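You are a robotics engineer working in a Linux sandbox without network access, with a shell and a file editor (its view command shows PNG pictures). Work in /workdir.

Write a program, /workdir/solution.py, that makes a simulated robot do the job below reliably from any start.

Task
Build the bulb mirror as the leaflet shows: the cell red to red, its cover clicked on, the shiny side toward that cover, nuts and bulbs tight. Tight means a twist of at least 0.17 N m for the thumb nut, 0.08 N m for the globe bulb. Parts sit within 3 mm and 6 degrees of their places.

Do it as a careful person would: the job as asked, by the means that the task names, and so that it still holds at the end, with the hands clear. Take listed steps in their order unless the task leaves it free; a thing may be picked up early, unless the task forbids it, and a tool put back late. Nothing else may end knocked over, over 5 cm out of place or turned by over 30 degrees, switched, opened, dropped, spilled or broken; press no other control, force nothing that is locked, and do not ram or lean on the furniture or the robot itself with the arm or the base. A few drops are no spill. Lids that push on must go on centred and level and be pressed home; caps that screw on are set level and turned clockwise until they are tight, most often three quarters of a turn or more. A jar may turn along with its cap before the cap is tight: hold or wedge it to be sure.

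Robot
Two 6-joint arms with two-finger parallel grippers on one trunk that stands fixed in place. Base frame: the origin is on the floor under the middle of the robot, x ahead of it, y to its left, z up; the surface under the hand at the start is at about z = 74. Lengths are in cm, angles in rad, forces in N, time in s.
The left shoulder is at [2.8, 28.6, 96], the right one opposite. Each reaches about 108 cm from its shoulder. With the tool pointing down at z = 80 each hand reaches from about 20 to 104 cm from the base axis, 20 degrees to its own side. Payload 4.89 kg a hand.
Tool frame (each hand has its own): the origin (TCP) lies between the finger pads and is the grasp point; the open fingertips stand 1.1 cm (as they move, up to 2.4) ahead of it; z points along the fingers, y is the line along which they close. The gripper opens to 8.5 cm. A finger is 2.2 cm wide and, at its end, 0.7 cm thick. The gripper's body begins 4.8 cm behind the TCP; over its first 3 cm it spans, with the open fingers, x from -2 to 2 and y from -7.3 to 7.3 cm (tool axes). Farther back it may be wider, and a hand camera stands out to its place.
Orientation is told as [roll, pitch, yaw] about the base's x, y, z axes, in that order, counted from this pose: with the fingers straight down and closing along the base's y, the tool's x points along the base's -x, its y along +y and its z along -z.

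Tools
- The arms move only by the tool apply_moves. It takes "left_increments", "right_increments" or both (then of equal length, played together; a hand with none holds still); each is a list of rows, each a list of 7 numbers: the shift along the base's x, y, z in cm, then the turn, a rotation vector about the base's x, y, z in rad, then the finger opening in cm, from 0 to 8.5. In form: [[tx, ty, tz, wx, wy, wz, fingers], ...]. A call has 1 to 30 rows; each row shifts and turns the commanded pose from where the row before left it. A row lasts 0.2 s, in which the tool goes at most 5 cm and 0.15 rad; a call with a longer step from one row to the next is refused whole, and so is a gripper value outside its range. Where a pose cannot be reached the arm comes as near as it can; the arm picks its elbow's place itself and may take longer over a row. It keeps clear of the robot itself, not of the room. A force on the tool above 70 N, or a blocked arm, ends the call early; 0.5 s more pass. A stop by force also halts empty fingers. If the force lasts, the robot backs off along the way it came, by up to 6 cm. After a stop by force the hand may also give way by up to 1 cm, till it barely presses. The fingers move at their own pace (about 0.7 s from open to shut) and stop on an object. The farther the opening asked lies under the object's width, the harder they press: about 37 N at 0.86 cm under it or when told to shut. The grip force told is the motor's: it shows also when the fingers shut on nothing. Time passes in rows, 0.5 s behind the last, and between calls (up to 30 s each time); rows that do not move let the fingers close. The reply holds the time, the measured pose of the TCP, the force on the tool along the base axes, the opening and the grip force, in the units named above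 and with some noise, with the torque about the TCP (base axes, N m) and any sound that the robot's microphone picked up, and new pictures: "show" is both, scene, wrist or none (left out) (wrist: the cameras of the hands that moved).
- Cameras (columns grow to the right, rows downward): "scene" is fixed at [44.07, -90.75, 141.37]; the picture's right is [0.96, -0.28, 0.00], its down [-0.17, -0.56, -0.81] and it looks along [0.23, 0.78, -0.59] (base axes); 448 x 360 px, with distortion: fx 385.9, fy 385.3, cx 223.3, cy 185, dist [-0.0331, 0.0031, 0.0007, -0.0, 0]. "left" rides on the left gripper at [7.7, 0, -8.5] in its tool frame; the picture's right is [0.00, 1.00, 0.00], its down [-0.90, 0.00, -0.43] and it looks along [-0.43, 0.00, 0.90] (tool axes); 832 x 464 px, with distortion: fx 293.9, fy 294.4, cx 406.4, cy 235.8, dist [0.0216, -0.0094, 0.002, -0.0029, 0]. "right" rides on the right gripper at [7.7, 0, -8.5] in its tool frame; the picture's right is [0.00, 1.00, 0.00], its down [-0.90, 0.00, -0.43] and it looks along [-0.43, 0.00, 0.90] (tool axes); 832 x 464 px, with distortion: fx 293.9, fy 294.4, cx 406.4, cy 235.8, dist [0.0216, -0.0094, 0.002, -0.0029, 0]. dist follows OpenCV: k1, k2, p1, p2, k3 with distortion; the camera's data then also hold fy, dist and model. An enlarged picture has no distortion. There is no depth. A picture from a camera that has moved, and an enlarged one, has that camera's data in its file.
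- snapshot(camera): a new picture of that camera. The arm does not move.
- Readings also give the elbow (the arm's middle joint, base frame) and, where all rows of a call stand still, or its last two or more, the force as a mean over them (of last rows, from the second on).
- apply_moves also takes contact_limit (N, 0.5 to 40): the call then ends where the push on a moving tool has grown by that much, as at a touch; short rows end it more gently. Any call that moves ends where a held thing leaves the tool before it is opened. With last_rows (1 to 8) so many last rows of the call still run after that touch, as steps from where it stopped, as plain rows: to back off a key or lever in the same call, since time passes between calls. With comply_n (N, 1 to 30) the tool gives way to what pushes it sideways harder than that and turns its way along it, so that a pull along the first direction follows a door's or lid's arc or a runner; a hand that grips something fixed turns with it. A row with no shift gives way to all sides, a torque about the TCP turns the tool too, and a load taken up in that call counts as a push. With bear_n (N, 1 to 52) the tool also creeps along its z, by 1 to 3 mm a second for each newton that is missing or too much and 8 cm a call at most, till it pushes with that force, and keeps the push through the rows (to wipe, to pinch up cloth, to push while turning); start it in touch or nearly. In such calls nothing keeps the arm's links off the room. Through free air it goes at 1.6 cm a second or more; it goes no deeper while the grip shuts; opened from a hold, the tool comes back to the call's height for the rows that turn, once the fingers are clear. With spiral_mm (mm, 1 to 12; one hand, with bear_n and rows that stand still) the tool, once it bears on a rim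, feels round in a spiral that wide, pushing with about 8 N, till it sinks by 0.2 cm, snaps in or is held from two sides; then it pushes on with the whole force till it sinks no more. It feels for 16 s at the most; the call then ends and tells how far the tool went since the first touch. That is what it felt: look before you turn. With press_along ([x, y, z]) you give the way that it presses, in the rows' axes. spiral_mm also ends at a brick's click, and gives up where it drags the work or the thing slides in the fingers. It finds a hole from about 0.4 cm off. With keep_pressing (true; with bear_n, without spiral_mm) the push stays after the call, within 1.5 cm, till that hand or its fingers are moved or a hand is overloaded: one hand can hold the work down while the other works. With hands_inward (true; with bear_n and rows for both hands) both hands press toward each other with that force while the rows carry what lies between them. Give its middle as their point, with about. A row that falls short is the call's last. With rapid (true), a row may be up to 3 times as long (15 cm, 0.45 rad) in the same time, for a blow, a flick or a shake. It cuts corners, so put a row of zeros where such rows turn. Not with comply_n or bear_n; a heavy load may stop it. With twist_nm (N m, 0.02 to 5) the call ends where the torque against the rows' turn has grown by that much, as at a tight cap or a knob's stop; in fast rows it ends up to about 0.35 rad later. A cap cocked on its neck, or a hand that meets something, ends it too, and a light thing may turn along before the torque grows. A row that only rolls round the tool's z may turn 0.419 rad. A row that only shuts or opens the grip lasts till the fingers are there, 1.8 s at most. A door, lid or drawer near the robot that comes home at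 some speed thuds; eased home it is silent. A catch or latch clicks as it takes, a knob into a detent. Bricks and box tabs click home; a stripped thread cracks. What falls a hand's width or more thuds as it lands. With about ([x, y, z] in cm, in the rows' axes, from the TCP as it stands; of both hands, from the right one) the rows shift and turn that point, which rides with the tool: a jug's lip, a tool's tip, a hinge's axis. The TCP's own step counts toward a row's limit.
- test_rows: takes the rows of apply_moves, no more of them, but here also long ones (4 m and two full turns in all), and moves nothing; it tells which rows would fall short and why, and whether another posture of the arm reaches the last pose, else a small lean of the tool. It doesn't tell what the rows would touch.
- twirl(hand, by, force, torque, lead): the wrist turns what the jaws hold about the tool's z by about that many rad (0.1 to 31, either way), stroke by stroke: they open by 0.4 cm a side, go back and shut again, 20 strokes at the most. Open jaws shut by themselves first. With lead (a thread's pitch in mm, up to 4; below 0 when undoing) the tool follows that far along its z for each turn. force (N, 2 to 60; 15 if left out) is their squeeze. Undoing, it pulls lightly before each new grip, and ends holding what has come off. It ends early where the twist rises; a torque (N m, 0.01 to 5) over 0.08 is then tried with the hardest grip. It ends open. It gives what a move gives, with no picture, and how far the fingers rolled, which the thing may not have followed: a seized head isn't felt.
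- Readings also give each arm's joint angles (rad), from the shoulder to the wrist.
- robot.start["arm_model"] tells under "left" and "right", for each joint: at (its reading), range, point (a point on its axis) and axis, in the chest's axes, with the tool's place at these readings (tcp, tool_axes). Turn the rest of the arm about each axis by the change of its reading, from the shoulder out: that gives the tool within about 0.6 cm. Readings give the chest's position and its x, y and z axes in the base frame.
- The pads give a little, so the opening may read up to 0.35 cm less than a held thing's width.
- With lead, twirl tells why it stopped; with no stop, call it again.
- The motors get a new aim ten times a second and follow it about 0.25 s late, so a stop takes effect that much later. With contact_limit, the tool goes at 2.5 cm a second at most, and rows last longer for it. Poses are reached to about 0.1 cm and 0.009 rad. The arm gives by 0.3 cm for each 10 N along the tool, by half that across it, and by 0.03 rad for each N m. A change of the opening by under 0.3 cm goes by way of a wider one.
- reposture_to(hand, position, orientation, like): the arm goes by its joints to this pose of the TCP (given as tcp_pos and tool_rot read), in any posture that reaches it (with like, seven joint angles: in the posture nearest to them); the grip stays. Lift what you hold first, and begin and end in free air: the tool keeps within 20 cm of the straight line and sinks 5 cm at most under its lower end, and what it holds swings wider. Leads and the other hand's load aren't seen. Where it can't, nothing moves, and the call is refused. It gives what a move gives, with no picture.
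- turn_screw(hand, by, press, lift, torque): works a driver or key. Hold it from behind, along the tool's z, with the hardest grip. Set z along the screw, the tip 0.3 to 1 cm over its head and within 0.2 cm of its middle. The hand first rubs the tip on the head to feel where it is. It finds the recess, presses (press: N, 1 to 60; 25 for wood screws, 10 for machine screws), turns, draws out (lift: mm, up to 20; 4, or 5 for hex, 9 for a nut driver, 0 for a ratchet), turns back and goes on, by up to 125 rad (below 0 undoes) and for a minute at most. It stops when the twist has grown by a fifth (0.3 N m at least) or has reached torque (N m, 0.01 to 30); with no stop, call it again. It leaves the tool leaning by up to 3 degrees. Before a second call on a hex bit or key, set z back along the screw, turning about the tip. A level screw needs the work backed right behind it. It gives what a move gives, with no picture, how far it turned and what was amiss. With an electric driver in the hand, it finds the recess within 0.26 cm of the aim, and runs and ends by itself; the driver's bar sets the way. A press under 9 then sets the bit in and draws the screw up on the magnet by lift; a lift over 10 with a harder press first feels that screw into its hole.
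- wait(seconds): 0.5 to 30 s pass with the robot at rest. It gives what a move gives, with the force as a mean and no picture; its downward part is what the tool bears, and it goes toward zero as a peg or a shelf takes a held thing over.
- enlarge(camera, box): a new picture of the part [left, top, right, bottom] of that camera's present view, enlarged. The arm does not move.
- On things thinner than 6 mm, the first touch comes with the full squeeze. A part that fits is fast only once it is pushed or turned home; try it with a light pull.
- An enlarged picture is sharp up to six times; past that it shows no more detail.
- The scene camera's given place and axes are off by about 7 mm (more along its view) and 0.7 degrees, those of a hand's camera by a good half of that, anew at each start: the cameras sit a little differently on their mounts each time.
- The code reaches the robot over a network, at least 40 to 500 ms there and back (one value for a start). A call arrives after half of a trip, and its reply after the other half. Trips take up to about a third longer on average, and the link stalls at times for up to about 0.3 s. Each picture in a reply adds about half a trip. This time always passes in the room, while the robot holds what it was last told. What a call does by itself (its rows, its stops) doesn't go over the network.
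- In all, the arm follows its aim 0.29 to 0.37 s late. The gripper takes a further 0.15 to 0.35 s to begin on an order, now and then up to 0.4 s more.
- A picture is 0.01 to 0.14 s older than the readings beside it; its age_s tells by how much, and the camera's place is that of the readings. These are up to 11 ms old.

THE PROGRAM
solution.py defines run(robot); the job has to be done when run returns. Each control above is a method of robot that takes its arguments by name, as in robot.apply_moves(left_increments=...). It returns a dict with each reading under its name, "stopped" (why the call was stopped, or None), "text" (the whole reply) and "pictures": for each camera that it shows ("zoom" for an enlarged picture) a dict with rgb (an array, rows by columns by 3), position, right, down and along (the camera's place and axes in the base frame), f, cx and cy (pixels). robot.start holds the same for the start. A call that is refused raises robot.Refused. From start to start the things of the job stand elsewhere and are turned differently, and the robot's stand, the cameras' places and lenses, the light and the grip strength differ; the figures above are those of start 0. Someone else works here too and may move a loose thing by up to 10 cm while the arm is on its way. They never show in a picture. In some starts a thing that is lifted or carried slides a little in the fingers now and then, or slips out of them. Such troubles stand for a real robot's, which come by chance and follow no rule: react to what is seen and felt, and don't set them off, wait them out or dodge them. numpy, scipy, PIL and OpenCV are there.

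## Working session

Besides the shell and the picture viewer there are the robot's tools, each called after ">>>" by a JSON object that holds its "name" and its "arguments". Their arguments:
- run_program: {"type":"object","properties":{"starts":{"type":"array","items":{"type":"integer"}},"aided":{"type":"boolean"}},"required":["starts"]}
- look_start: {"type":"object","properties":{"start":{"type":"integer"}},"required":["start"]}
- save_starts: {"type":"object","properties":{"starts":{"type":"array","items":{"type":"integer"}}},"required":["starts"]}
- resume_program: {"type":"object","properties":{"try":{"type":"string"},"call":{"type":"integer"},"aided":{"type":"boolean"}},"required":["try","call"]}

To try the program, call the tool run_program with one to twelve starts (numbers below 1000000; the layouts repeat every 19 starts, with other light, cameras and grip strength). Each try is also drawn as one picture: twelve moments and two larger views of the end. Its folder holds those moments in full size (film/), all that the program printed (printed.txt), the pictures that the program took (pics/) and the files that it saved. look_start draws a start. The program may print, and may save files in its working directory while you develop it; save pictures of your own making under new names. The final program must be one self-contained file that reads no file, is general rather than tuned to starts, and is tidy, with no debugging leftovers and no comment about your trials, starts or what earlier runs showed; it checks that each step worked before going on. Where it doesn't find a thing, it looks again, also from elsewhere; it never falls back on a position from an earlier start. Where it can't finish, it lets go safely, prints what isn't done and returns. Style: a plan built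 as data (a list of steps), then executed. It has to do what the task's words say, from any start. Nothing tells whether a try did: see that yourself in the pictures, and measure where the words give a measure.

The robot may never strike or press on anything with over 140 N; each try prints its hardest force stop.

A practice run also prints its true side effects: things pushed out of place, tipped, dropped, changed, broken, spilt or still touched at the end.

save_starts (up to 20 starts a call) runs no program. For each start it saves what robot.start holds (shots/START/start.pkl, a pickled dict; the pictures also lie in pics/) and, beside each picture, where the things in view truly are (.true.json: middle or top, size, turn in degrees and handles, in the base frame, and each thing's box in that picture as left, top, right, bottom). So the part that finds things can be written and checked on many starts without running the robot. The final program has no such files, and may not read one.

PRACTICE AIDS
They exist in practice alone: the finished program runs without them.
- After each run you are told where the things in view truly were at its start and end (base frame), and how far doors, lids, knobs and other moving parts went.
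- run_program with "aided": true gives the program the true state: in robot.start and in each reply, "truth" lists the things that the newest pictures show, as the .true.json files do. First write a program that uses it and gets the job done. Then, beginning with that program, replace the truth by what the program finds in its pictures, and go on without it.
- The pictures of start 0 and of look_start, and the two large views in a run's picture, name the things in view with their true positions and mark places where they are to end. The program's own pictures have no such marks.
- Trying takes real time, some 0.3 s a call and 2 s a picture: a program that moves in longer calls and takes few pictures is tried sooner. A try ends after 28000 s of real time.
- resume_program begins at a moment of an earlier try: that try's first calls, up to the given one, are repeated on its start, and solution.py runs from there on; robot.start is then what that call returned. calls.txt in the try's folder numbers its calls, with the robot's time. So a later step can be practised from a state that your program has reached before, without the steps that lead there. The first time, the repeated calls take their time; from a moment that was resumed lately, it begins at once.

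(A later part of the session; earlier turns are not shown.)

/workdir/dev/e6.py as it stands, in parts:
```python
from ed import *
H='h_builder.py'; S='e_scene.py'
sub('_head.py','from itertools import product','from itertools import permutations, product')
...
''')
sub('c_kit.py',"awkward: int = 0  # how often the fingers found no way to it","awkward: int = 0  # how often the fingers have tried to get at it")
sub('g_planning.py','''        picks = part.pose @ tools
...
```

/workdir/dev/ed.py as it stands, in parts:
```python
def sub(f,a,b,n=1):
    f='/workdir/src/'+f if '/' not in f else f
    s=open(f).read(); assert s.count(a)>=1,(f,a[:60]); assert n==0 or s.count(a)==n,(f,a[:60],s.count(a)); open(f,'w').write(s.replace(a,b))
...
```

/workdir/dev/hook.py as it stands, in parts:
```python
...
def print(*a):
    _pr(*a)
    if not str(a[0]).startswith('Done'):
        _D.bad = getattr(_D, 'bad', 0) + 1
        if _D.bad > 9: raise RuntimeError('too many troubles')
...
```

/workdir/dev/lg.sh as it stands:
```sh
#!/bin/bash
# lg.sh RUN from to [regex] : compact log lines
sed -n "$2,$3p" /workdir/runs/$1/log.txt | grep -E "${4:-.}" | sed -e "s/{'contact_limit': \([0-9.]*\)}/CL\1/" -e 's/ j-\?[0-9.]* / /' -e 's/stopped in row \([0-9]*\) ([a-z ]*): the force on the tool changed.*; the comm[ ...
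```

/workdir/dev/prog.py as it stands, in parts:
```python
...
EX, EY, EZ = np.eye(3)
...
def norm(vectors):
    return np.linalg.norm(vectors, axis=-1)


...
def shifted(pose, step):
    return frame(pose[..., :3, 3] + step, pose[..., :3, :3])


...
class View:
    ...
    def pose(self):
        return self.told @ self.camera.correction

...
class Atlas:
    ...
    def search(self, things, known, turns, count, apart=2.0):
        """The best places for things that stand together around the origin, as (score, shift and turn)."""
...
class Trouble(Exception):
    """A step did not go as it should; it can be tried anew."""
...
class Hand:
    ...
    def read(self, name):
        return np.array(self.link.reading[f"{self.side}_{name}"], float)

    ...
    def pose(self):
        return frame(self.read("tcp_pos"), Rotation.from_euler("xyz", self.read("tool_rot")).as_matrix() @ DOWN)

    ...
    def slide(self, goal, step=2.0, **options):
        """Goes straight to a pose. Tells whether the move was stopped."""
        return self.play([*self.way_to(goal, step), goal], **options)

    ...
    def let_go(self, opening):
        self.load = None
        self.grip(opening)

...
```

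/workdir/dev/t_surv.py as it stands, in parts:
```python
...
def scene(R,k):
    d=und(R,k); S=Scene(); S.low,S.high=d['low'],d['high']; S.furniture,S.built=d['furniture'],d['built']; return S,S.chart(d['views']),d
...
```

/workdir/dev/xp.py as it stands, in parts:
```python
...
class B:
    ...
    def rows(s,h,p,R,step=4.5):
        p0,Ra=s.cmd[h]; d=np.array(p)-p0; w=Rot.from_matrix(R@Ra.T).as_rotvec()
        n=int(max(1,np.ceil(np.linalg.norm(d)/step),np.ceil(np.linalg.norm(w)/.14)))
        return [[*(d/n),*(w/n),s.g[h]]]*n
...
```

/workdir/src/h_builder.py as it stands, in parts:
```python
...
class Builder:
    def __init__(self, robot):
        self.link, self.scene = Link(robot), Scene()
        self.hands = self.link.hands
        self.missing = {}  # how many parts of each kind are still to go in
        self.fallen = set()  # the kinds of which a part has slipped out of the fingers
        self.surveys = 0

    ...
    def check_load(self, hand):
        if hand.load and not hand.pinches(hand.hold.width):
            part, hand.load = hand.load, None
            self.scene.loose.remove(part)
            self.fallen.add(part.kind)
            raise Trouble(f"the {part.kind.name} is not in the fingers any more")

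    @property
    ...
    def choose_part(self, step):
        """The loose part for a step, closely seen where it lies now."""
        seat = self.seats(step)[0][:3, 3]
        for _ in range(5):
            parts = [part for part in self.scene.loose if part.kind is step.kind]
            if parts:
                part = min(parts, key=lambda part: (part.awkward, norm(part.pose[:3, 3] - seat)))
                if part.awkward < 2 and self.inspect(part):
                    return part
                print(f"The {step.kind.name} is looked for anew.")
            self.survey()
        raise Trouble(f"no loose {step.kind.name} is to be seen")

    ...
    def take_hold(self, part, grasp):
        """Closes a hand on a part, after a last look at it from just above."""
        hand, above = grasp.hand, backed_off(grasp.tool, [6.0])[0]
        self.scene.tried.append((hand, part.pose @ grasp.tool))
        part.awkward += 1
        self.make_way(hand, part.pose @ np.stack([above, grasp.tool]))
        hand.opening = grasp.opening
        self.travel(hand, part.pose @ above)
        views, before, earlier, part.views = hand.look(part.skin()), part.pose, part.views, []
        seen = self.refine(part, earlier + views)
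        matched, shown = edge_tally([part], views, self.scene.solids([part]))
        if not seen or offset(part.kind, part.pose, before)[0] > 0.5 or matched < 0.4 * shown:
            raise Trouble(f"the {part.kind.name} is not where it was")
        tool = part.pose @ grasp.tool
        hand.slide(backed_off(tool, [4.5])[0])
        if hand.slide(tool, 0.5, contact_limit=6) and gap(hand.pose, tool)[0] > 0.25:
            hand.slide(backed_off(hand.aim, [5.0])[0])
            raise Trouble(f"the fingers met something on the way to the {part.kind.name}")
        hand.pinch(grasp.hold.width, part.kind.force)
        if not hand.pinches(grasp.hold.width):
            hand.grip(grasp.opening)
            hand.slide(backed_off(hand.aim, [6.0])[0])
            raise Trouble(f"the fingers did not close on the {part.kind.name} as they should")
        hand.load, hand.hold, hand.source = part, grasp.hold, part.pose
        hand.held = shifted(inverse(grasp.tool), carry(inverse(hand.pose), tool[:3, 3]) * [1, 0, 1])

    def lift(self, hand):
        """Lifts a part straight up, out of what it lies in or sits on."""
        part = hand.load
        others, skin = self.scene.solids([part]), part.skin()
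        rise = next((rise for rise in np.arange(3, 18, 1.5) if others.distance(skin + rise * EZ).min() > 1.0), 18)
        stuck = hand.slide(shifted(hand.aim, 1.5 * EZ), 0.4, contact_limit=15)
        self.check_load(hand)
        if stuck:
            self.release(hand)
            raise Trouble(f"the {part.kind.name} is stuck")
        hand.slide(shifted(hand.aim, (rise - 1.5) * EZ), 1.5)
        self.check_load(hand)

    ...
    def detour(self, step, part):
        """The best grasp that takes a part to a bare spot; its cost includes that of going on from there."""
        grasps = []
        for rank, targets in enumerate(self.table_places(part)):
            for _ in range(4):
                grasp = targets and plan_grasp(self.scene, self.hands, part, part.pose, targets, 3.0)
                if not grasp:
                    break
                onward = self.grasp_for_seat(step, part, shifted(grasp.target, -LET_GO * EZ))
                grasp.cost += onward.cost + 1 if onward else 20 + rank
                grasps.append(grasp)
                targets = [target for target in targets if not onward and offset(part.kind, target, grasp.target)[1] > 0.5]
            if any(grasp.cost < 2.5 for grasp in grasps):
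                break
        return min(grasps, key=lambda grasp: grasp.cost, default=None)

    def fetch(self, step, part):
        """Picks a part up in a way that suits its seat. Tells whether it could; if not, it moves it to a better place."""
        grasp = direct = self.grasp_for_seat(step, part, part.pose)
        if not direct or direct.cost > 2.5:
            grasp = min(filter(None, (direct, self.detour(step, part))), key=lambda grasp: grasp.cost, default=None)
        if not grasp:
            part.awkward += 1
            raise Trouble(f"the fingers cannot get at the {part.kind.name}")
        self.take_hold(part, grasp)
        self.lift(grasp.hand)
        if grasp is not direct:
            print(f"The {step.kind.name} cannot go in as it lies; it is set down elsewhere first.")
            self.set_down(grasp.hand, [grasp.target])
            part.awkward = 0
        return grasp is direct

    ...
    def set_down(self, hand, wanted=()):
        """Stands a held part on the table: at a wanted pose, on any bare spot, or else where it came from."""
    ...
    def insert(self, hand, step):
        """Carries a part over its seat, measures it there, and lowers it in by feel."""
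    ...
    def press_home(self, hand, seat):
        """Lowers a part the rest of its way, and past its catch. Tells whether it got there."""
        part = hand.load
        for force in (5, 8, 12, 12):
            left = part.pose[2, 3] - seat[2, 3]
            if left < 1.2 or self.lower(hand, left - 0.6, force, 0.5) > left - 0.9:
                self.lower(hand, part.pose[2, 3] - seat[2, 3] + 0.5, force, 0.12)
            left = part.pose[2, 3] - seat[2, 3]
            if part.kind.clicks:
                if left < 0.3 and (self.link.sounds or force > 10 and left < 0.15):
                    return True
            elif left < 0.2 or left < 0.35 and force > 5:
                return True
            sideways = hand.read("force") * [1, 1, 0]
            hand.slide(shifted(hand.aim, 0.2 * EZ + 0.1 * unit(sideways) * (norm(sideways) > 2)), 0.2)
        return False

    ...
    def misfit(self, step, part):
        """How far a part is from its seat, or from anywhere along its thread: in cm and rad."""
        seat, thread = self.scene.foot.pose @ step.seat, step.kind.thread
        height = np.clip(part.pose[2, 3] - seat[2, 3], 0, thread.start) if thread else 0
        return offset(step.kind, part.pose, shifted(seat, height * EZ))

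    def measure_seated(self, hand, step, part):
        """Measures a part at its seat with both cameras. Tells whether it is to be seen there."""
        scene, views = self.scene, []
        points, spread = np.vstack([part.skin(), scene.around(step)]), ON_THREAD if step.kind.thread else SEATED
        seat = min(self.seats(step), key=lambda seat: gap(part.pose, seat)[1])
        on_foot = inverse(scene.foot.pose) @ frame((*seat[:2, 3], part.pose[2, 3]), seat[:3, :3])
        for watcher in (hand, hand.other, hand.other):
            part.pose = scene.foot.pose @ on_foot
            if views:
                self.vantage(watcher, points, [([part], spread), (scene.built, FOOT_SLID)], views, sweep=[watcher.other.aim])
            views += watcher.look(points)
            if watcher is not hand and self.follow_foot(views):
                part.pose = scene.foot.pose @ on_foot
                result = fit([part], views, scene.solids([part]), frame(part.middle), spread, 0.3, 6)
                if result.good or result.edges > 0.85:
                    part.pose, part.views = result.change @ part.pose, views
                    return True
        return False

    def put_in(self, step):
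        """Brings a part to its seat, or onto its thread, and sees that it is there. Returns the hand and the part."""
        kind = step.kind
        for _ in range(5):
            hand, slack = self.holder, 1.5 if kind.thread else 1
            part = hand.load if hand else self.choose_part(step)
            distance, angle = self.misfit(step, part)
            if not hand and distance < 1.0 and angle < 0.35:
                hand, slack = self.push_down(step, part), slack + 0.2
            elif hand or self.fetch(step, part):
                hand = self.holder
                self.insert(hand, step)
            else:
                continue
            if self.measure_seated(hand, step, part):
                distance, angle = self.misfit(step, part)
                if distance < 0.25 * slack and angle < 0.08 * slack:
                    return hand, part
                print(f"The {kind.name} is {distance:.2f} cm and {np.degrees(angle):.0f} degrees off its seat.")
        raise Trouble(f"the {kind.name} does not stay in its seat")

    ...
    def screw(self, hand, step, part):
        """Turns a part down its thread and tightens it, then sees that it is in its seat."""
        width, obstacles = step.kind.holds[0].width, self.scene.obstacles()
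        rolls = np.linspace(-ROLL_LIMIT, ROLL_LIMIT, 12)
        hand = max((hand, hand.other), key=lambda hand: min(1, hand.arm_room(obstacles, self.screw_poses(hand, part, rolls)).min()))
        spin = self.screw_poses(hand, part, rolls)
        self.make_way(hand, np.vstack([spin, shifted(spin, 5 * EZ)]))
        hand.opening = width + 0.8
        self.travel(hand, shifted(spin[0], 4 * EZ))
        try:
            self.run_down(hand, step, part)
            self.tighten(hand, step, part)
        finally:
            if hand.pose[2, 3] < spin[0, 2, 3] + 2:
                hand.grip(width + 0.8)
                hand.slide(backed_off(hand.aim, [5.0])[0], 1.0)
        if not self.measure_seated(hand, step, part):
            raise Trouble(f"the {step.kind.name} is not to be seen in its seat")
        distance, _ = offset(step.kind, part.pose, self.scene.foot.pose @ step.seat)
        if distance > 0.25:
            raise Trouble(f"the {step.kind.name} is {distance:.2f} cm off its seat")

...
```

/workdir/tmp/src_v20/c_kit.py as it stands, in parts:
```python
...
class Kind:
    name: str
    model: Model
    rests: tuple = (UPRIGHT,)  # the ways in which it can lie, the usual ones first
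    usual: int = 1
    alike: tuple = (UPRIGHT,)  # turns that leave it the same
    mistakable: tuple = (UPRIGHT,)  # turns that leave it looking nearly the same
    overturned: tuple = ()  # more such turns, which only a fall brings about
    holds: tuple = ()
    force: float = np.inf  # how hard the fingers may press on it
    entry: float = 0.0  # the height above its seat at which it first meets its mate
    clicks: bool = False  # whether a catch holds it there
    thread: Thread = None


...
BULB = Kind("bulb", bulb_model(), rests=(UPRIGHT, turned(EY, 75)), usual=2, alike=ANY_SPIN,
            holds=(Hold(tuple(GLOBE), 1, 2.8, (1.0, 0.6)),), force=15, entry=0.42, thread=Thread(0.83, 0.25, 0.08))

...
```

```bash
cd /workdir; grep -n "###" runs/025_start51/log.txt | head -12; n=$(grep -n "not in the fingers" runs/025_start51/log.txt | head -1 | cut -d: -f1); dev/lg.sh 025_start51 $((n-5)) $((n+12)) . 170
```

```text
143:### Done: the cell, red end to the red plate.
188:### Done: the cover.
238:### Done: the first post, groove inward.
286:### Done: the second post, groove inward.
346:### Done: the panel, shiny side to the cover.
393:### Done: the light bar.
438:### At the first nut: the nut is not in the fingers any more.
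440:### At the first nut: the right arm was stopped on its way.
623:### Done: the first nut.
839:### Done: the second nut.
940:### Done: the middle bulb.
1032:### Done: the second bulb.
250 t583 l 2r  [49.78,0.8,81.24] e0.05/0.006 F[-0.1,-0.2,0.1] M[-0.01,0.0,0.01] w3.98/0.1 fetch>take_hold  
251 t586 l 10r CL6 [49.82,0.9,76.75] e0.07/0.006 F[-0.1,0.6,-0.1] M[0.01,-0.01,0.02] w3.98/0.0 fetch>take_hold  
252 t588 l 3r  [49.82,0.9,76.76] e0.01/0.006 F[0.4,-0.9,0.8] M[0.01,0.0,0.0] w2.59/40.0 take_hold>pinch>grip  
253 t590 l 5r CL15 [49.79,0.92,78.3] e0.05/0.006 F[0.7,-0.2,-0.5] M[-0.02,0.04,0.03] w2.59/39.7 fetch>lift  
254 t592 l 3r  [49.77,0.91,79.86] e0.08/0.006 F[-0.2,-0.5,0.2] M[-0.02,0.01,0.02] w0.02/28.2 fetch>lift  
### At the first nut: the nut is not in the fingers any more.
255 t594 r 16r  [48.05,-41.92,108.09] e40.81/0.718 F[-0.6,0.5,0.0] M[-0.03,-0.05,-0.01] w8.54/0.1 vantage>travel>follow STOP 1  the held thing left the 
### At the first nut: the right arm was stopped on its way.
256 t599 r 16r  [78.2,-31.66,82.69] e0.08/0.006 F[0.2,1.3,-0.2] M[0.02,-0.02,-0.01] w8.54/0.1 vantage>travel>follow  
257 r enlarge [338,160,476,237] choose_part>inspect>look
  FIT130 nut 1v e0.92(59) c0.94 moved 0.11/0.0 at [ 80.96 -29.33  74.55] yaw -0.0 tilt 0.0 TRUE d[-0.06 -0.07  0.05] yaw -132.0 tilt 0 inspect>best_reading>fit
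  FIT131 nut 1v e0.51(102) c0.94 moved 0.21/0.0 at [ 80.97 -29.32  74.83] yaw -0.0 tilt 180.0 TRUE d[-0.07 -0.08 -0.23] yaw -132.0 tilt 0 inspect>best_reading>fit
  FIT132 nut 1v e0.39(58) c0.94 moved 0.50/8.6 at [ 80.76 -29.44  74.83] yaw -8.6 tilt 90.0 TRUE d[ 0.14  0.04 -0.23] yaw -132.0 tilt 0 inspect>best_reading>fit
  FIT133 nut 1v e0.22(65) c0.94 moved 0.47/6.7 at [ 80.63 -29.26  74.85] yaw 8.3 tilt 90.0 TRUE d[ 0.27 -0.14 -0.25] yaw -132.0 tilt 0 inspect>best_reading>fit
  FIT134 nut 1v e0.28(66) c0.93 moved 0.34/17.2 at [ 80.6  -29.21  75.05] yaw 12.8 tilt 90.0 TRUE d[ 0.3  -0.19 -0.45] yaw -132.0 tilt 0 inspect>best_reading>fit
  FIT135 nut 1v e0.21(68) c0.94 moved 0.48/32.1 at [ 80.74 -29.61  74.99] yaw 12.9 tilt 90.0 TRUE d[ 0.16  0.21 -0.39] yaw -132.0 tilt 0 inspect>best_reading>fit
  FIT136 nut 1v e0.12(98) c0.94 moved 0.29/5.9 at [ 80.73 -29.46  74.99] yaw 65.9 tilt 90.0 TRUE d[ 0.17  0.06 -0.39] yaw -132.0 tilt 0 inspect>best_reading>fit
  FIT137 nut 1v e0.12(99) c0.94 moved 0.32/1.8 at [ 80.81 -29.46  74.95] yaw 73.2 tilt 90.0 TRUE d[ 0.09  0.06 -0.35] yaw -132.0 tilt 0 inspect>best_reading>fit
```

```bash
cd /workdir; dev/lg.sh 025_start47 713 766 . 175
```

```text
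452 t1144 r 17r  [53.53,-31.71,84.82] e0.33/0.004 F[0.3,0.7,0.3] M[0.01,-0.02,0.0] w8.47/0.0 vantage>travel>follow  
453 r enlarge [331,159,470,263] choose_part>inspect>look
  FIT196 bulb 9v e0.88(195) c0.86 moved 0.04/0.7 at [ 57.09 -30.62  76.72] yaw -0.0 tilt 0.7 TRUE d[ 0.01  0.02 -0.02] yaw 23.0 tilt 0 inspect>refine>fit
  FIT197 bulb 9v e0.87(195) c0.86 moved 0.04/0.7 at [ 57.09 -30.62  76.72] yaw -0.0 tilt 0.7 TRUE d[ 0.01  0.02 -0.02] yaw 23.0 tilt 0 inspect>refine>fit
  GRASP198 bulb right cost 0.15 hold0 open 4.3 lean 0.01/0.00
454 t1156 r 11r  [57.47,-30.65,84.93] e0.29/0.004 F[0.7,0.1,0.2] M[0.02,0.0,-0.01] w4.29/0.0 take_hold>travel>follow  
455 r enlarge [335,195,474,283] fetch>take_hold>look
  FIT199 bulb 2v e0.88(136) c0.78 moved 0.03/0.7 at [ 57.07 -30.63  76.73] yaw -0.0 tilt 0.1 TRUE d[ 0.03  0.03 -0.03] yaw 23.0 tilt 0 take_hold>refine>fit
  FIT200 bulb 2v e0.87(136) c0.78 moved 0.03/0.7 at [ 57.07 -30.63  76.73] yaw -0.0 tilt 0.0 TRUE d[ 0.03  0.03 -0.03] yaw 23.0 tilt 0 take_hold>refine>fit
456 t1158 r 2r  [57.14,-30.55,83.25] e0.20/0.006 F[0.3,-0.4,-0.6] M[0.01,-0.03,0.02] w4.29/0.1 fetch>take_hold  
457 t1162 r 10r CL6 [57.1,-30.7,78.94] e0.08/0.006 F[-0.2,-0.4,0.4] M[0.0,-0.02,-0.02] w4.29/0.0 fetch>take_hold  
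458 t1164 r 3r  [57.11,-30.69,78.96] e0.03/0.006 F[-0.4,0.2,-1.1] M[0.0,0.01,-0.01] w2.73/16.6 take_hold>pinch>grip  
459 t1166 r 5r CL15 [57.11,-30.69,80.51] e0.06/0.006 F[-0.3,-0.2,-1.4] M[0.02,-0.02,0.01] w2.73/16.8 fetch>lift  
460 t1167 r 3r  [57.22,-30.81,81.94] e0.17/0.006 F[-0.8,0.3,0.2] M[0.03,0.02,0.03] w2.73/16.5 fetch>lift  
461 t1171 l 13r  [48.15,41.95,108.05] e0.17/0.004 F[-0.2,0.4,-0.7] M[-0.02,0.05,0.01] w3.21/0.0 park>leave>follow  
462 t1176 r 19r  [52.53,1.37,97.67] e0.23/0.002 F[0.8,-0.6,-0.1] M[0.06,0.01,0.01] w2.73/16.5 carry_over>travel>follow  
463 r enlarge [334,246,472,370] insert>measure_load>look
464 t1180 l 3r  [48.16,41.95,108.06] e0.01/0.004 F[-0.5,0.0,-0.1] M[-0.03,0.02,0.01] w8.47/0.1 measure_load>vantage>grip  
465 t1190 l 30r  [61.34,16.7,115.22] e0.19/0.005 F[0.7,0.4,0.2] M[-0.01,-0.01,-0.02] w8.47/0.2 vantage>travel>follow  
466 t1193 l 9r  [64.41,10.91,116.97] e0.22/0.003 F[-0.1,0.6,0.0] M[0.02,-0.04,-0.06] w8.47/0.1 vantage>travel>follow  
467 l enlarge [334,195,473,272] insert>measure_load>look
468 t1195 r 1r  [52.54,1.35,97.67] e0.02/0.002 F[-0.3,-0.3,0.1] M[0.01,-0.01,-0.01] w2.73/15.9 insert>measure_load  
  FIT201 bulb 2v e0.95(108) c0.50 moved 0.01/1.8 at [52.49  1.33 95.45] yaw 38.9 tilt 1.8 TRUE d[ 0.01  0.07 -0.05] yaw 62.0 tilt 2 measure_load>find_load>fit
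469 l enlarge [330,145,488,251] insert>measure_load>look
470 r enlarge [254,126,575,336] insert>measure_load>look
  FIT202 foot 2v e0.90(865) c0.80 moved 0.06/0.1 at [53.44  3.11 82.19] yaw 158.9 tilt 0.1 TRUE d[0.06 0.09 0.01] yaw 159.0 tilt 0 check_foot>follow_foot>fit
471 t1200 r 3r  [52.76,1.38,96.04] e0.06/0.002 F[-0.2,0.0,-0.3] M[-0.01,-0.03,-0.01] w2.73/16.0 insert>align  
  IN bulb at [52.75  1.31 93.82] yaw 38.9 tilt 0.1 TRUE d[ 0.05 -0.01 -0.02] yaw 62.0 tilt 0
472 t1201 r 2r  [52.79,1.27,95.27] e0.08/0.002 F[0.5,-0.6,-0.5] M[-0.02,-0.02,0.0] w2.73/16.2 insert>feel_in>align  
473 t1204 r 7r CL5 [52.89,1.33,94.52] e0.15/0.002 F[-0.1,0.7,0.3] M[0.02,0.03,0.0] w2.73/16.4 insert>feel_in STOP 7  the force on the tool c 
    part rel [-0.13  1.94 16.08]
  IN -> True rel [-0.13 -0.06  0.1 ]
474 t1206 r 7r CL5 [52.92,1.36,94.48] e0.56/0.000 F[0.1,0.6,0.3] M[0.02,-0.04,0.02] w2.73/16.7 insert>press_home STOP 5  the force on the tool c 
    part rel [-0.15  1.9  16.04]
475 t1208 r 3r  [52.91,1.36,94.48] e0.01/0.000 F[-0.5,1.4,-0.1] M[0.02,0.04,0.01] w3.63/0.1 release>let_go>grip  thud,thud
476 t1210 r 4r  [52.86,1.46,96.03] e0.09/0.000 F[1.1,0.9,-0.3] M[-0.04,0.03,0.0] w3.63/0.1 insert>release  
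477 t1212 r 4r  [52.62,1.48,100.51] e0.19/0.000 F[0.6,0.8,0.2] M[0.03,-0.02,0.02] w3.63/0.1 insert>release  
478 r enlarge [274,117,559,306] measure_seated>look
479 t1216 l 3r  [64.32,10.98,115.38] e0.16/0.003 F[-0.7,-0.5,-0.6] M[-0.02,0.0,0.05] w8.47/0.0 vantage>travel>follow  
480 l enlarge [329,151,491,258] measure_seated>look
  FIT203 foot 2v e0.86(868) c0.71 moved 0.05/0.1 at [53.46  3.11 82.2 ] yaw 158.9 tilt 0.1 TRUE d[0.04 0.09 0.  ] yaw 159.0 tilt 0 measure_seated>follow_foot>fit
  FIT204 bulb 2v e0.36(100) c0.03 moved 0.67/3.9 at [52.69  1.19 91.59] yaw 38.9 tilt 3.9 TRUE d[ 23.41 -22.19 -15.39] yaw -87.0 tilt 0 measure_seated>fit
481 t1228 l 26r  [45.14,14.8,104.79] e0.30/0.003 F[0.2,0.3,-0.4] M[0.0,0.01,-0.01] w8.47/0.0 vantage>travel>follow  
482 l enlarge [312,135,474,277] measure_seated>look
  FIT205 foot 3v e0.89(1347) c0.77 moved 0.06/0.1 at [53.45  3.11 82.2 ] yaw 158.9 tilt 0.1 TRUE d[ 0.05  0.09 -0.  ] yaw 159.0 tilt 0 measure_seated>follow_foot>fit
  FIT206 bulb 3v e0.40(156) c0.04 moved 0.76/6.2 at [52.61  1.29 91.52] yaw 38.8 tilt 6.2 TRUE d[ 23.49 -22.29 -15.32] yaw -87.0 tilt 0 measure_seated>fit
483 t1233 r 3r  [52.61,1.47,100.61] e0.11/0.000 F[0.4,-0.1,0.0] M[0.01,0.0,0.03] w8.46/0.1 inspect>vantage>grip  
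484 t1237 r 12r  [71.79,-21.1,89.45] e0.46/0.004 F[1.6,-0.6,0.3] M[-0.02,-0.03,0.01] w8.46/0.0 vantage>travel>follow  
485 r enlarge [336,169,475,248] choose_part>inspect>look
  FIT207 bulb 1v e0.94(62) c0.85 moved 0.09/0.0 at [ 76.11 -20.98  76.16] yaw -0.0 tilt 0.0 TRUE d[-0.01 -0.02  0.04] yaw -87.0 tilt 0 inspect>best_reading>fit
  FIT208 bulb 1v e0.94(62) c0.85 moved 0.13/9.8 at [ 76.11 -20.98  76.16] yaw -0.0 tilt 0.1 TRUE d[-0.01 -0.02  0.04] yaw -87.0 tilt 0 inspect>best_reading>fit
  FIT209 bulb 9v e0.85(148) c0.86 moved 0.07/0.0 at [ 76.07 -20.98  76.22] yaw -0.0 tilt 0.0 TRUE d[ 0.03 -0.02 -0.02] yaw -87.0 tilt 0 inspect>refine>fit
  FIT210 bulb 9v e0.85(148) c0.86 moved 0.06/0.1 at [ 76.07 -20.98  76.22] yaw -0.0 tilt 0.1 TRUE d[ 0.03 -0.02 -0.02] yaw -87.0 tilt 0 inspect>refine>fit
  GRASP211 bulb None
```

```bash
cd /workdir; cat > dev/st_in.py <<'EOF'
import glob,re,sys,numpy as np
kind=sys.argv[1]; z0={'bulb':15.98,'nut':15.6}[kind]; rows=[]
for f in sorted(glob.glob('/workdir/runs/0[12]*/log.txt')):
    L=open(f).read().split('\n')
    for i,l in enumerate(L):
        if l.startswith(f'  IN {kind}'):
            rel=None; n=0
            for j in range(i+1,min(i+60,len(L))):
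                if 'part rel' in L[j]: rel=np.array(L[j].split('[')[1].strip(']').split(),float); n+=1
                if L[j].startswith('###') or L[j].startswith(f'  IN {kind}'): break
                if 'let_go' in L[j]:
                    thud=any('thud' in x for x in L[j:j+4]); fit=next((x for x in L[j:j+25] if f' {kind} ' in x and 'measure_seated' in x),'')
                    x=rel[0]-min((0,5.2,-5.2,10,-10),key=lambda s:abs(s-rel[0]))
                    m=re.search(r'e([\d.]+)\(.*at \[ *\S+ +\S+ +([\d.]+).*TRUE d\[(.*?)\].*tilt (\d+) ',fit)
                    rows.append((np.hypot(x,rel[1]-2),rel[2]-z0,n,thud,f.split('/')[3],m and m.groups())); break
rows.sort(key=lambda r:-r[0]); print(len(rows))
for r in rows[:14]+[r for r in rows[14:] if r[3] or r[1]>.07 or not r[5] or int(r[5][3])>2]: print(f'{r[0]:.2f} z{r[1]:.2f}',*r[2:])
print(np.percentile([r[1] for r in rows],[0,5,25,50,75,95,100]).round(2),np.percentile([r[0] for r in rows],[25,50,75,95]).round(2))
EOF
python dev/st_in.py bulb; python dev/st_in.py nut; sed -n '/def bar_model/,/^def nut_model/p' src/b_models.py
```

```text
76
0.18 z0.06 2 True 025_start47 ('0.36', '91.59', ' 23.41 -22.19 -15.39', '0')
0.13 z-0.03 2 False 015_start32 ('0.92', '92.17', '0.05 0.02 0.03', '0')
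0.13 z-0.03 2 False 025_start48 ('0.94', '92.19', ' 0.03 -0.03  0.01', '0')
0.10 z0.02 2 False 017_start28 ('0.94', '92.19', '0.06 0.05 0.01', '0')
0.10 z0.00 2 False 025_start45 ('0.96', '92.15', '-0.07 -0.    0.05', '0')
0.09 z-0.01 2 False 019_start40 ('0.90', '92.14', '-0.01 -0.02  0.06', '0')
0.09 z-0.05 2 False 016_start23 ('0.87', '92.23', ' 0.02  0.01 -0.03', '0')
0.09 z-0.03 2 False 016_start24 ('0.93', '92.14', '-0.04 -0.06  0.06', '0')
0.08 z-0.03 2 False 025_start45 ('0.96', '92.16', ' 0.01 -0.03  0.04', '0')
0.08 z0.02 2 False 018_start35 ('0.94', '92.21', '-0.06 -0.1  -0.01', '0')
0.08 z-0.05 2 False 016_start23 ('0.93', '92.16', '-0.04 -0.07  0.04', '0')
0.08 z-0.03 2 False 025_start50 ('0.90', '92.2', '-0.03  0.13 -0.  ', '0')
0.07 z-0.02 2 False 016_start23 ('0.95', '92.19', '-0.01 -0.04  0.01', '0')
0.07 z0.05 2 False 016_start24 ('0.90', '92.13', ' 0.05 -0.04  0.07', '0')
0.06 z0.09 2 False 018_start35 ('0.92', '92.2', ' 0.03 -0.05 -0.  ', '0')
0.04 z0.08 2 True 016_start22 ('0.47', '92.', '  8.76 -10.05 -16.8 ', '75')
[-0.24 -0.09 -0.04 -0.02  0.    0.05  0.09] [0.03 0.04 0.06 0.1 ]
def bar_model():
    model = Model()
    model.box([-11.4, -1.5, 0], [11.4, 1.5, 1.75])
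    for x in (-10, 10):
        model.ring(np.array([x, 0, 1.75]), 0.36, EZ, count=12)
    for x in (-5.2, 0, 5.2):
        model.rod(x, 0, 1.75, 3.2, 1.13, [1], 0.05)
        model.ring(np.array([x, 0, 3.2]), 0.9, EZ, count=12)
        model.paint("copper", [x, 0, 2.7] + 0.6 * circle(3))
    model.paint("white", lattice((-10.9, -9, -7.5, -2.6, 2.6, 7.5, 9, 10.9), (-0.9, 0.9), [1.4]))
    return model


def nut_model():Traceback (most recent call last):
  File "/workdir/dev/st_in.py", line 13, in <module>
    x=rel[0]-min((0,5.2,-5.2,10,-10),key=lambda s:abs(s-rel[0]))
      ~~~^^^
TypeError: 'NoneType' object is not subscriptable
```

```bash
cd /workdir; sed -i "s/if 'let_go' in L\[j\]:/if 'let_go' in L[j] and rel is not None:/" dev/st_in.py; python dev/st_in.py nut | cut -c1-120 | tail -25
```

```text
70
0.16 z0.06 4 False 025_start51 ('0.98', '90.24', '-0.02 -0.05 -0.04', '0')
0.15 z0.11 2 False 019_start42 ('0.97', '90.24', '-0.    0.04 -0.04', '0')
0.13 z0.04 4 False 025_start50 ('0.87', '90.28', '-0.    0.08 -0.08', '0')
0.13 z0.02 2 False 019_start41 ('0.76', '90.25', '-0.   -0.08 -0.05', '0')
0.12 z0.04 3 False 016_start20 ('0.93', '90.23', '-0.01  0.03 -0.03', '0')
0.12 z0.03 5 False 023_start7 ('0.96', '90.26', ' 0.07  0.05 -0.06', '0')
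0.11 z0.07 3 False 016_start20 ('0.95', '90.22', ' 0.07 -0.01 -0.02', '0')
0.11 z0.04 3 False 025_start48 ('0.98', '90.24', ' 0.03 -0.04 -0.04', '0')
0.11 z0.04 6 False 019_start46 ('0.97', '90.27', '-0.01 -0.02 -0.07', '0')
0.10 z0.05 2 False 015_start27 ('0.97', '90.25', '-0.01  0.07 -0.05', '0')
0.10 z-0.01 4 False 016_start22 ('0.98', '90.24', ' 0.01 -0.03 -0.04', '0')
0.10 z0.01 4 False 019_start41 ('0.94', '90.25', ' 0.04 -0.03 -0.05', '0')
0.10 z0.03 2 False 017_start29 ('0.97', '90.22', ' 0.03  0.01 -0.02', '0')
0.09 z-0.10 2 False 016_start22 ('0.95', '90.02', ' 0.01 -0.02  0.18', '0')
0.09 z0.07 4 False 025_start20 ('0.95', '90.27', ' 0.02  0.01 -0.07', '0')
0.08 z0.09 3 False 015_start27 ('0.97', '90.27', ' 0.03  0.05 -0.07', '0')
0.07 z0.08 6 False 018_start31 ('0.92', '90.24', ' 0.02 -0.09 -0.04', '0')
0.06 z-0.41 2 True 023_start20 ('0.26', '89.07', '  0.08  -0.02 -11.67', '180')
0.05 z0.07 3 False 017_start26 ('0.96', '90.22', '-0.03  0.03 -0.02', '0')
0.04 z0.08 2 False 023_start2 ('0.94', '90.28', ' 0.03  0.05 -0.08', '0')
0.03 z0.20 2 False 025_start50 ('0.97', '90.24', ' 0.04  0.09 -0.04', '0')
0.02 z-0.59 2 False 023_start13 ('0.93', '89.06', '-0.02 -0.02  0.34', '180')
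[-0.59 -0.07  0.    0.03  0.05  0.08  0.2 ] [0.03 0.05 0.08 0.13]
```

```bash
cd /workdir; grep -B1 -h "not in the fingers" runs/0*/log.txt | grep -oE " w[0-9.]+/[0-9.]+" | sort | uniq -c | sort -k2 | awk '{printf "%s ", $0}'; echo; cat > tmp/e.py <<'EOF'
import sys; sys.path.insert(0,'/workdir/dev')
from ed import *
sub('c_kit.py','''    clicks: bool = False''','''    play: float = np.inf  # how far off the middle of its seat it may be let go
    clicks: bool = False''')
sub('c_kit.py','force=15, entry=0.42, thread=','force=15, entry=0.42, play=0.1,\n            thread=')
sub('h_builder.py','''            left = part.pose[2, 3] - seat[2, 3]
            if part.kind.clicks:
''','''            left, astray = part.pose[2, 3] - seat[2, 3], (seat - part.pose)[:3, 3] * [1, 1, 0]
            if norm(astray) > part.kind.play and force < 10:
                hand.slide(shifted(hand.aim, 0.2 * EZ + astray), 0.2)
                continue
            if part.kind.clicks:
''')
sub('h_builder.py','''            if self.measure_seated(hand, step, part):
                distance, angle = self.misfit(step, part)
                if distance < 0.25 * slack and angle < 0.08 * slack:
                    return hand, part
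                print(f"The {kind.name} is {distance:.2f} cm and {np.degrees(angle):.0f} degrees off its seat.")
''','''            self.measure_seated(hand, step, part)
            distance, angle = self.misfit(step, part)
            if distance < 0.25 * slack and angle < 0.08 * slack:
                return hand, part
            print(f"The {kind.name} is {distance:.2f} cm and {np.degrees(angle):.0f} degrees off its seat.")
''')
sub('h_builder.py','''        if not self.measure_seated(hand, step, part):
            raise Trouble(f"the {step.kind.name} is not to be seen in its seat")
''','''        self.measure_seated(hand, step, part)
''')
sub('h_builder.py','''"""Measures a part at its seat with both cameras. Tells whether it is to be seen there."""''','''"""Measures a part at its seat with both cameras."""''')
sub('h_builder.py','''                    part.pose, part.views = result.change @ part.pose, views
                    return True
        return False
''','''                    part.pose, part.views = result.change @ part.pose, views
                    return
        self.lose(part, "is not to be seen in its seat")
''')
sub('h_builder.py','''            part, hand.load = hand.load, None
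            self.scene.loose.remove(part)
            self.fallen.add(part.kind)
            raise Trouble(f"the {part.kind.name} is not in the fingers any more")
''','''            part = hand.load
            hand.let_go(hand.hold.width + 0.3)
            self.lose(part, "is not in the fingers any more")

    def lose(self, part, finding):
        """Notes that a part may have fallen anywhere, and gives up the present move."""
        self.scene.loose.remove(part)
        self.fallen.add(part.kind)
        raise Trouble(f"the {part.kind.name} {finding}")
''')
sub('h_builder.py','''            parts = [part for part in self.scene.loose if part.kind is step.kind]
            if parts:
                part = min(parts, key=lambda part: (part.awkward, norm(part.pose[:3, 3] - seat)))
''','''            parts = {part: norm(part.pose[:3, 3] - seat) for part in self.scene.loose if part.kind is step.kind}
            if len(parts) >= self.missing[step.kind] or parts and attempt > 1:
                part = min(parts, key=lambda part: (parts[part] > 4, part.awkward, parts[part]))
''')
sub('h_builder.py','''        for _ in range(5):
            parts = {''','''        for attempt in range(5):
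            parts = {''')
sub('h_builder.py','''        hand.load, hand.hold, hand.source = part, grasp.hold, part.pose
''','''        hand.load, hand.hold, hand.source, part.awkward = part, grasp.hold, part.pose, 0
''')
sub('h_builder.py','''            self.set_down(grasp.hand, [grasp.target])
            part.awkward = 0
''','''            self.set_down(grasp.hand, [grasp.target])
''')
sub('h_builder.py','''                grasp.cost += onward.cost + 1 if onward else 20 + rank
                grasps.append(grasp)
''','''                grasp.cost += onward.cost + 1 if onward else 20 + rank
                grasps += [grasp] * bool(onward or grasp.target[2, 2] > part.pose[2, 2] + 0.5)
''')
sub('h_builder.py','''"""The best grasp that takes a part to a bare spot; its cost includes that of going on from there."""''','''"""The best grasp that takes a part to a bare spot from which it can go on, or at least sets it more upright."""''')
EOF
python tmp/e.py; grep -n "def choose_part" -A16 src/h_builder.py
```

```text
      1  w0.0/17.6       1  w0.0/18.7       1  w0.0/20.0       1  w0.0/20.2       1  w0.0/32.7       1  w0.0/33.1       1  w0.02/28.2       1  w0.02/30.0 
246:    def choose_part(self, step):
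247-        """The loose part for a step, closely seen where it lies now."""
248-        seat = self.seats(step)[0][:3, 3]
249-        for attempt in range(5):
250-            parts = {part: norm(part.pose[:3, 3] - seat) for part in self.scene.loose if part.kind is step.kind}
251-            if len(parts) >= self.missing[step.kind] or parts and attempt > 1:
252-                part = min(parts, key=lambda part: (parts[part] > 4, part.awkward, parts[part]))
253-                if part.awkward < 2 and self.inspect(part):
254-                    return part
255-                print(f"The {step.kind.name} is looked for anew.")
256-            self.survey()
257-        raise Trouble(f"no loose {step.kind.name} is to be seen")
258-
259-    # ------------------------------------------------------------ picking
260-    def take_hold(self, part, grasp):
261-        """Closes a hand on a part, after a last look at it from just above."""
262-        hand, above = grasp.hand, backed_off(grasp.tool, [6.0])[0]
```

```bash
cd /workdir; cat > tmp/e.py <<'EOF'
import sys; sys.path.insert(0,'/workdir/dev')
from ed import *
sub('h_builder.py','''            self.lose(part, "is not in the fingers any more")

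    def lose(self, part, finding):
        """Notes that a part may have fallen anywhere, and gives up the present move."""
        self.scene.loose.remove(part)
        self.fallen.add(part.kind)
        raise Trouble(f"the {part.kind.name} {finding}")
''','''            self.scene.loose.remove(part)
            self.fallen.add(part.kind)
            raise Trouble(f"the {part.kind.name} is not in the fingers any more")
''')
sub('h_builder.py','''        self.lose(part, "is not to be seen in its seat")
''','''        self.fallen.add(part.kind)
        raise Trouble(f"the {part.kind.name} is not to be seen in its seat")
''')
sub('h_builder.py',"# the kinds of which a part has slipped out of the fingers","# the kinds of which a part may have fallen")
EOF
python tmp/e.py; sed -n '/^def level_poses/,$p' src/d_vision.py; for s in 45 48 49 50 51; do dev/tight.sh 025_start$s | tr '\n' ' ' | cut -c1-400; echo; done
```

```text
def level_poses(kind, pose, others, fallen):
    """How else a small round part might stand or lie at about the same place."""
    if kind is BULB:
        turns = [UPRIGHT] + [turn @ kind.rests[1] for turn in ANY_SPIN] * fallen
        return [frame(carry(pose, GLOBE)) @ turn @ frame(-GLOBE) for turn in turns]
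    if kind is NUT and fallen:
        place, heights = Thing(kind, pose).middle * [1, 1, 0], TABLE + np.arange(0, 6, 0.1)
        floor = heights[(others.distance(place + (heights[:, None] + 0.05) * EZ) > 0).argmax()]
        rests = [kind.rests[0], kind.rests[2]] + [turn @ kind.rests[1] for turn in ANY_SPIN]
        return [frame(place) @ lying(kind, rest, floor) for rest in rests]
    return []


def best_reading(kind, pose, views, others, spread, reach=0.4, tries=1, fallen=False):
    """Fits a thing from a first guess, also turned in the ways that look nearly the same: (fit, pose)."""
    found, guesses = [], [(pose @ turn, spread) for turn in kind.mistakable + kind.overturned * fallen]
    count = max(1, tries // len(guesses))
    guesses = [(guess, spread * LEVEL) for guess in level_poses(kind, pose, others, fallen)] + guesses
    for guess, freedom in guesses:
        thing = Thing(kind, guess)
        result = fit([thing], views, others, frame(thing.middle), freedom, reach, count if freedom is spread else 1)
        found.append((result, result.change @ guess))
    return ranked(found)[0]
 | 15 22 26 27 26 (w2.56/42.5) nut.  | 4 10 9 15 14 18 27 30 32 (w2.41/42.8) nut.  | 13 12 12 14 (w2.75/16.6) bulb.  | 10 13 13 13 (w2.76/16.1) bulb.  | 13 10 9 13 13 11 (w2.76/16.7) bulb. 

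 | 19 23 18 28 20 19 13 7 2 7 30 36 37 (w2.58/38.8) nut.  | 12 17 23 22 28 34 (w2.47/38.8) nut.  | 8 12 16 16 (w2.75/18.6) bulb.  | 8 13 14 17 (w2.77/19.1) bulb.  | 14 11 12 15 (w2.77/18.4) bulb. 

 | 10 8 3 5 6 18 20 18 24 28 28 (w2.56/36.3) nut.  | 7 6 -3 9 5 12 18 19 28 25 31 (w2.56/36.4) nut.  | 10 9 10 13 14 (w2.73/18.3) bulb.  | 10 11 11 15 (w2.76/18.1) bulb.  | 10 11 10 12 13 (w2.75/18.2) bulb. 

 | 11 13 19 13 19 25 25 28 (w2.41/22.1) nut.  | 6 7 13 12 16 16 19 22 31 24 (w2.42/21.7) nut.  | 11 8 14 14 (w2.76/17.2) bulb.  | 8 11 13 17 (w2.78/17.4) bulb.  | 3 9 8 10 15 16 (w2.78/17.7) bulb. 

 | 7 11 12 15 17 18 24 23 19 17 9 1 -8 33 37 37 (w2.61/39.7) nut.  | 4 12 16 13 17 22 20 28 34 (w2.4/40.1) nut.  | 8 13 11 17 (w2.74/15.5) bulb.  | 11 7 14 14 (w2.73/15.3) bulb.  | 6 10 13 10 17 (w2.77/14.9) bulb. 
```

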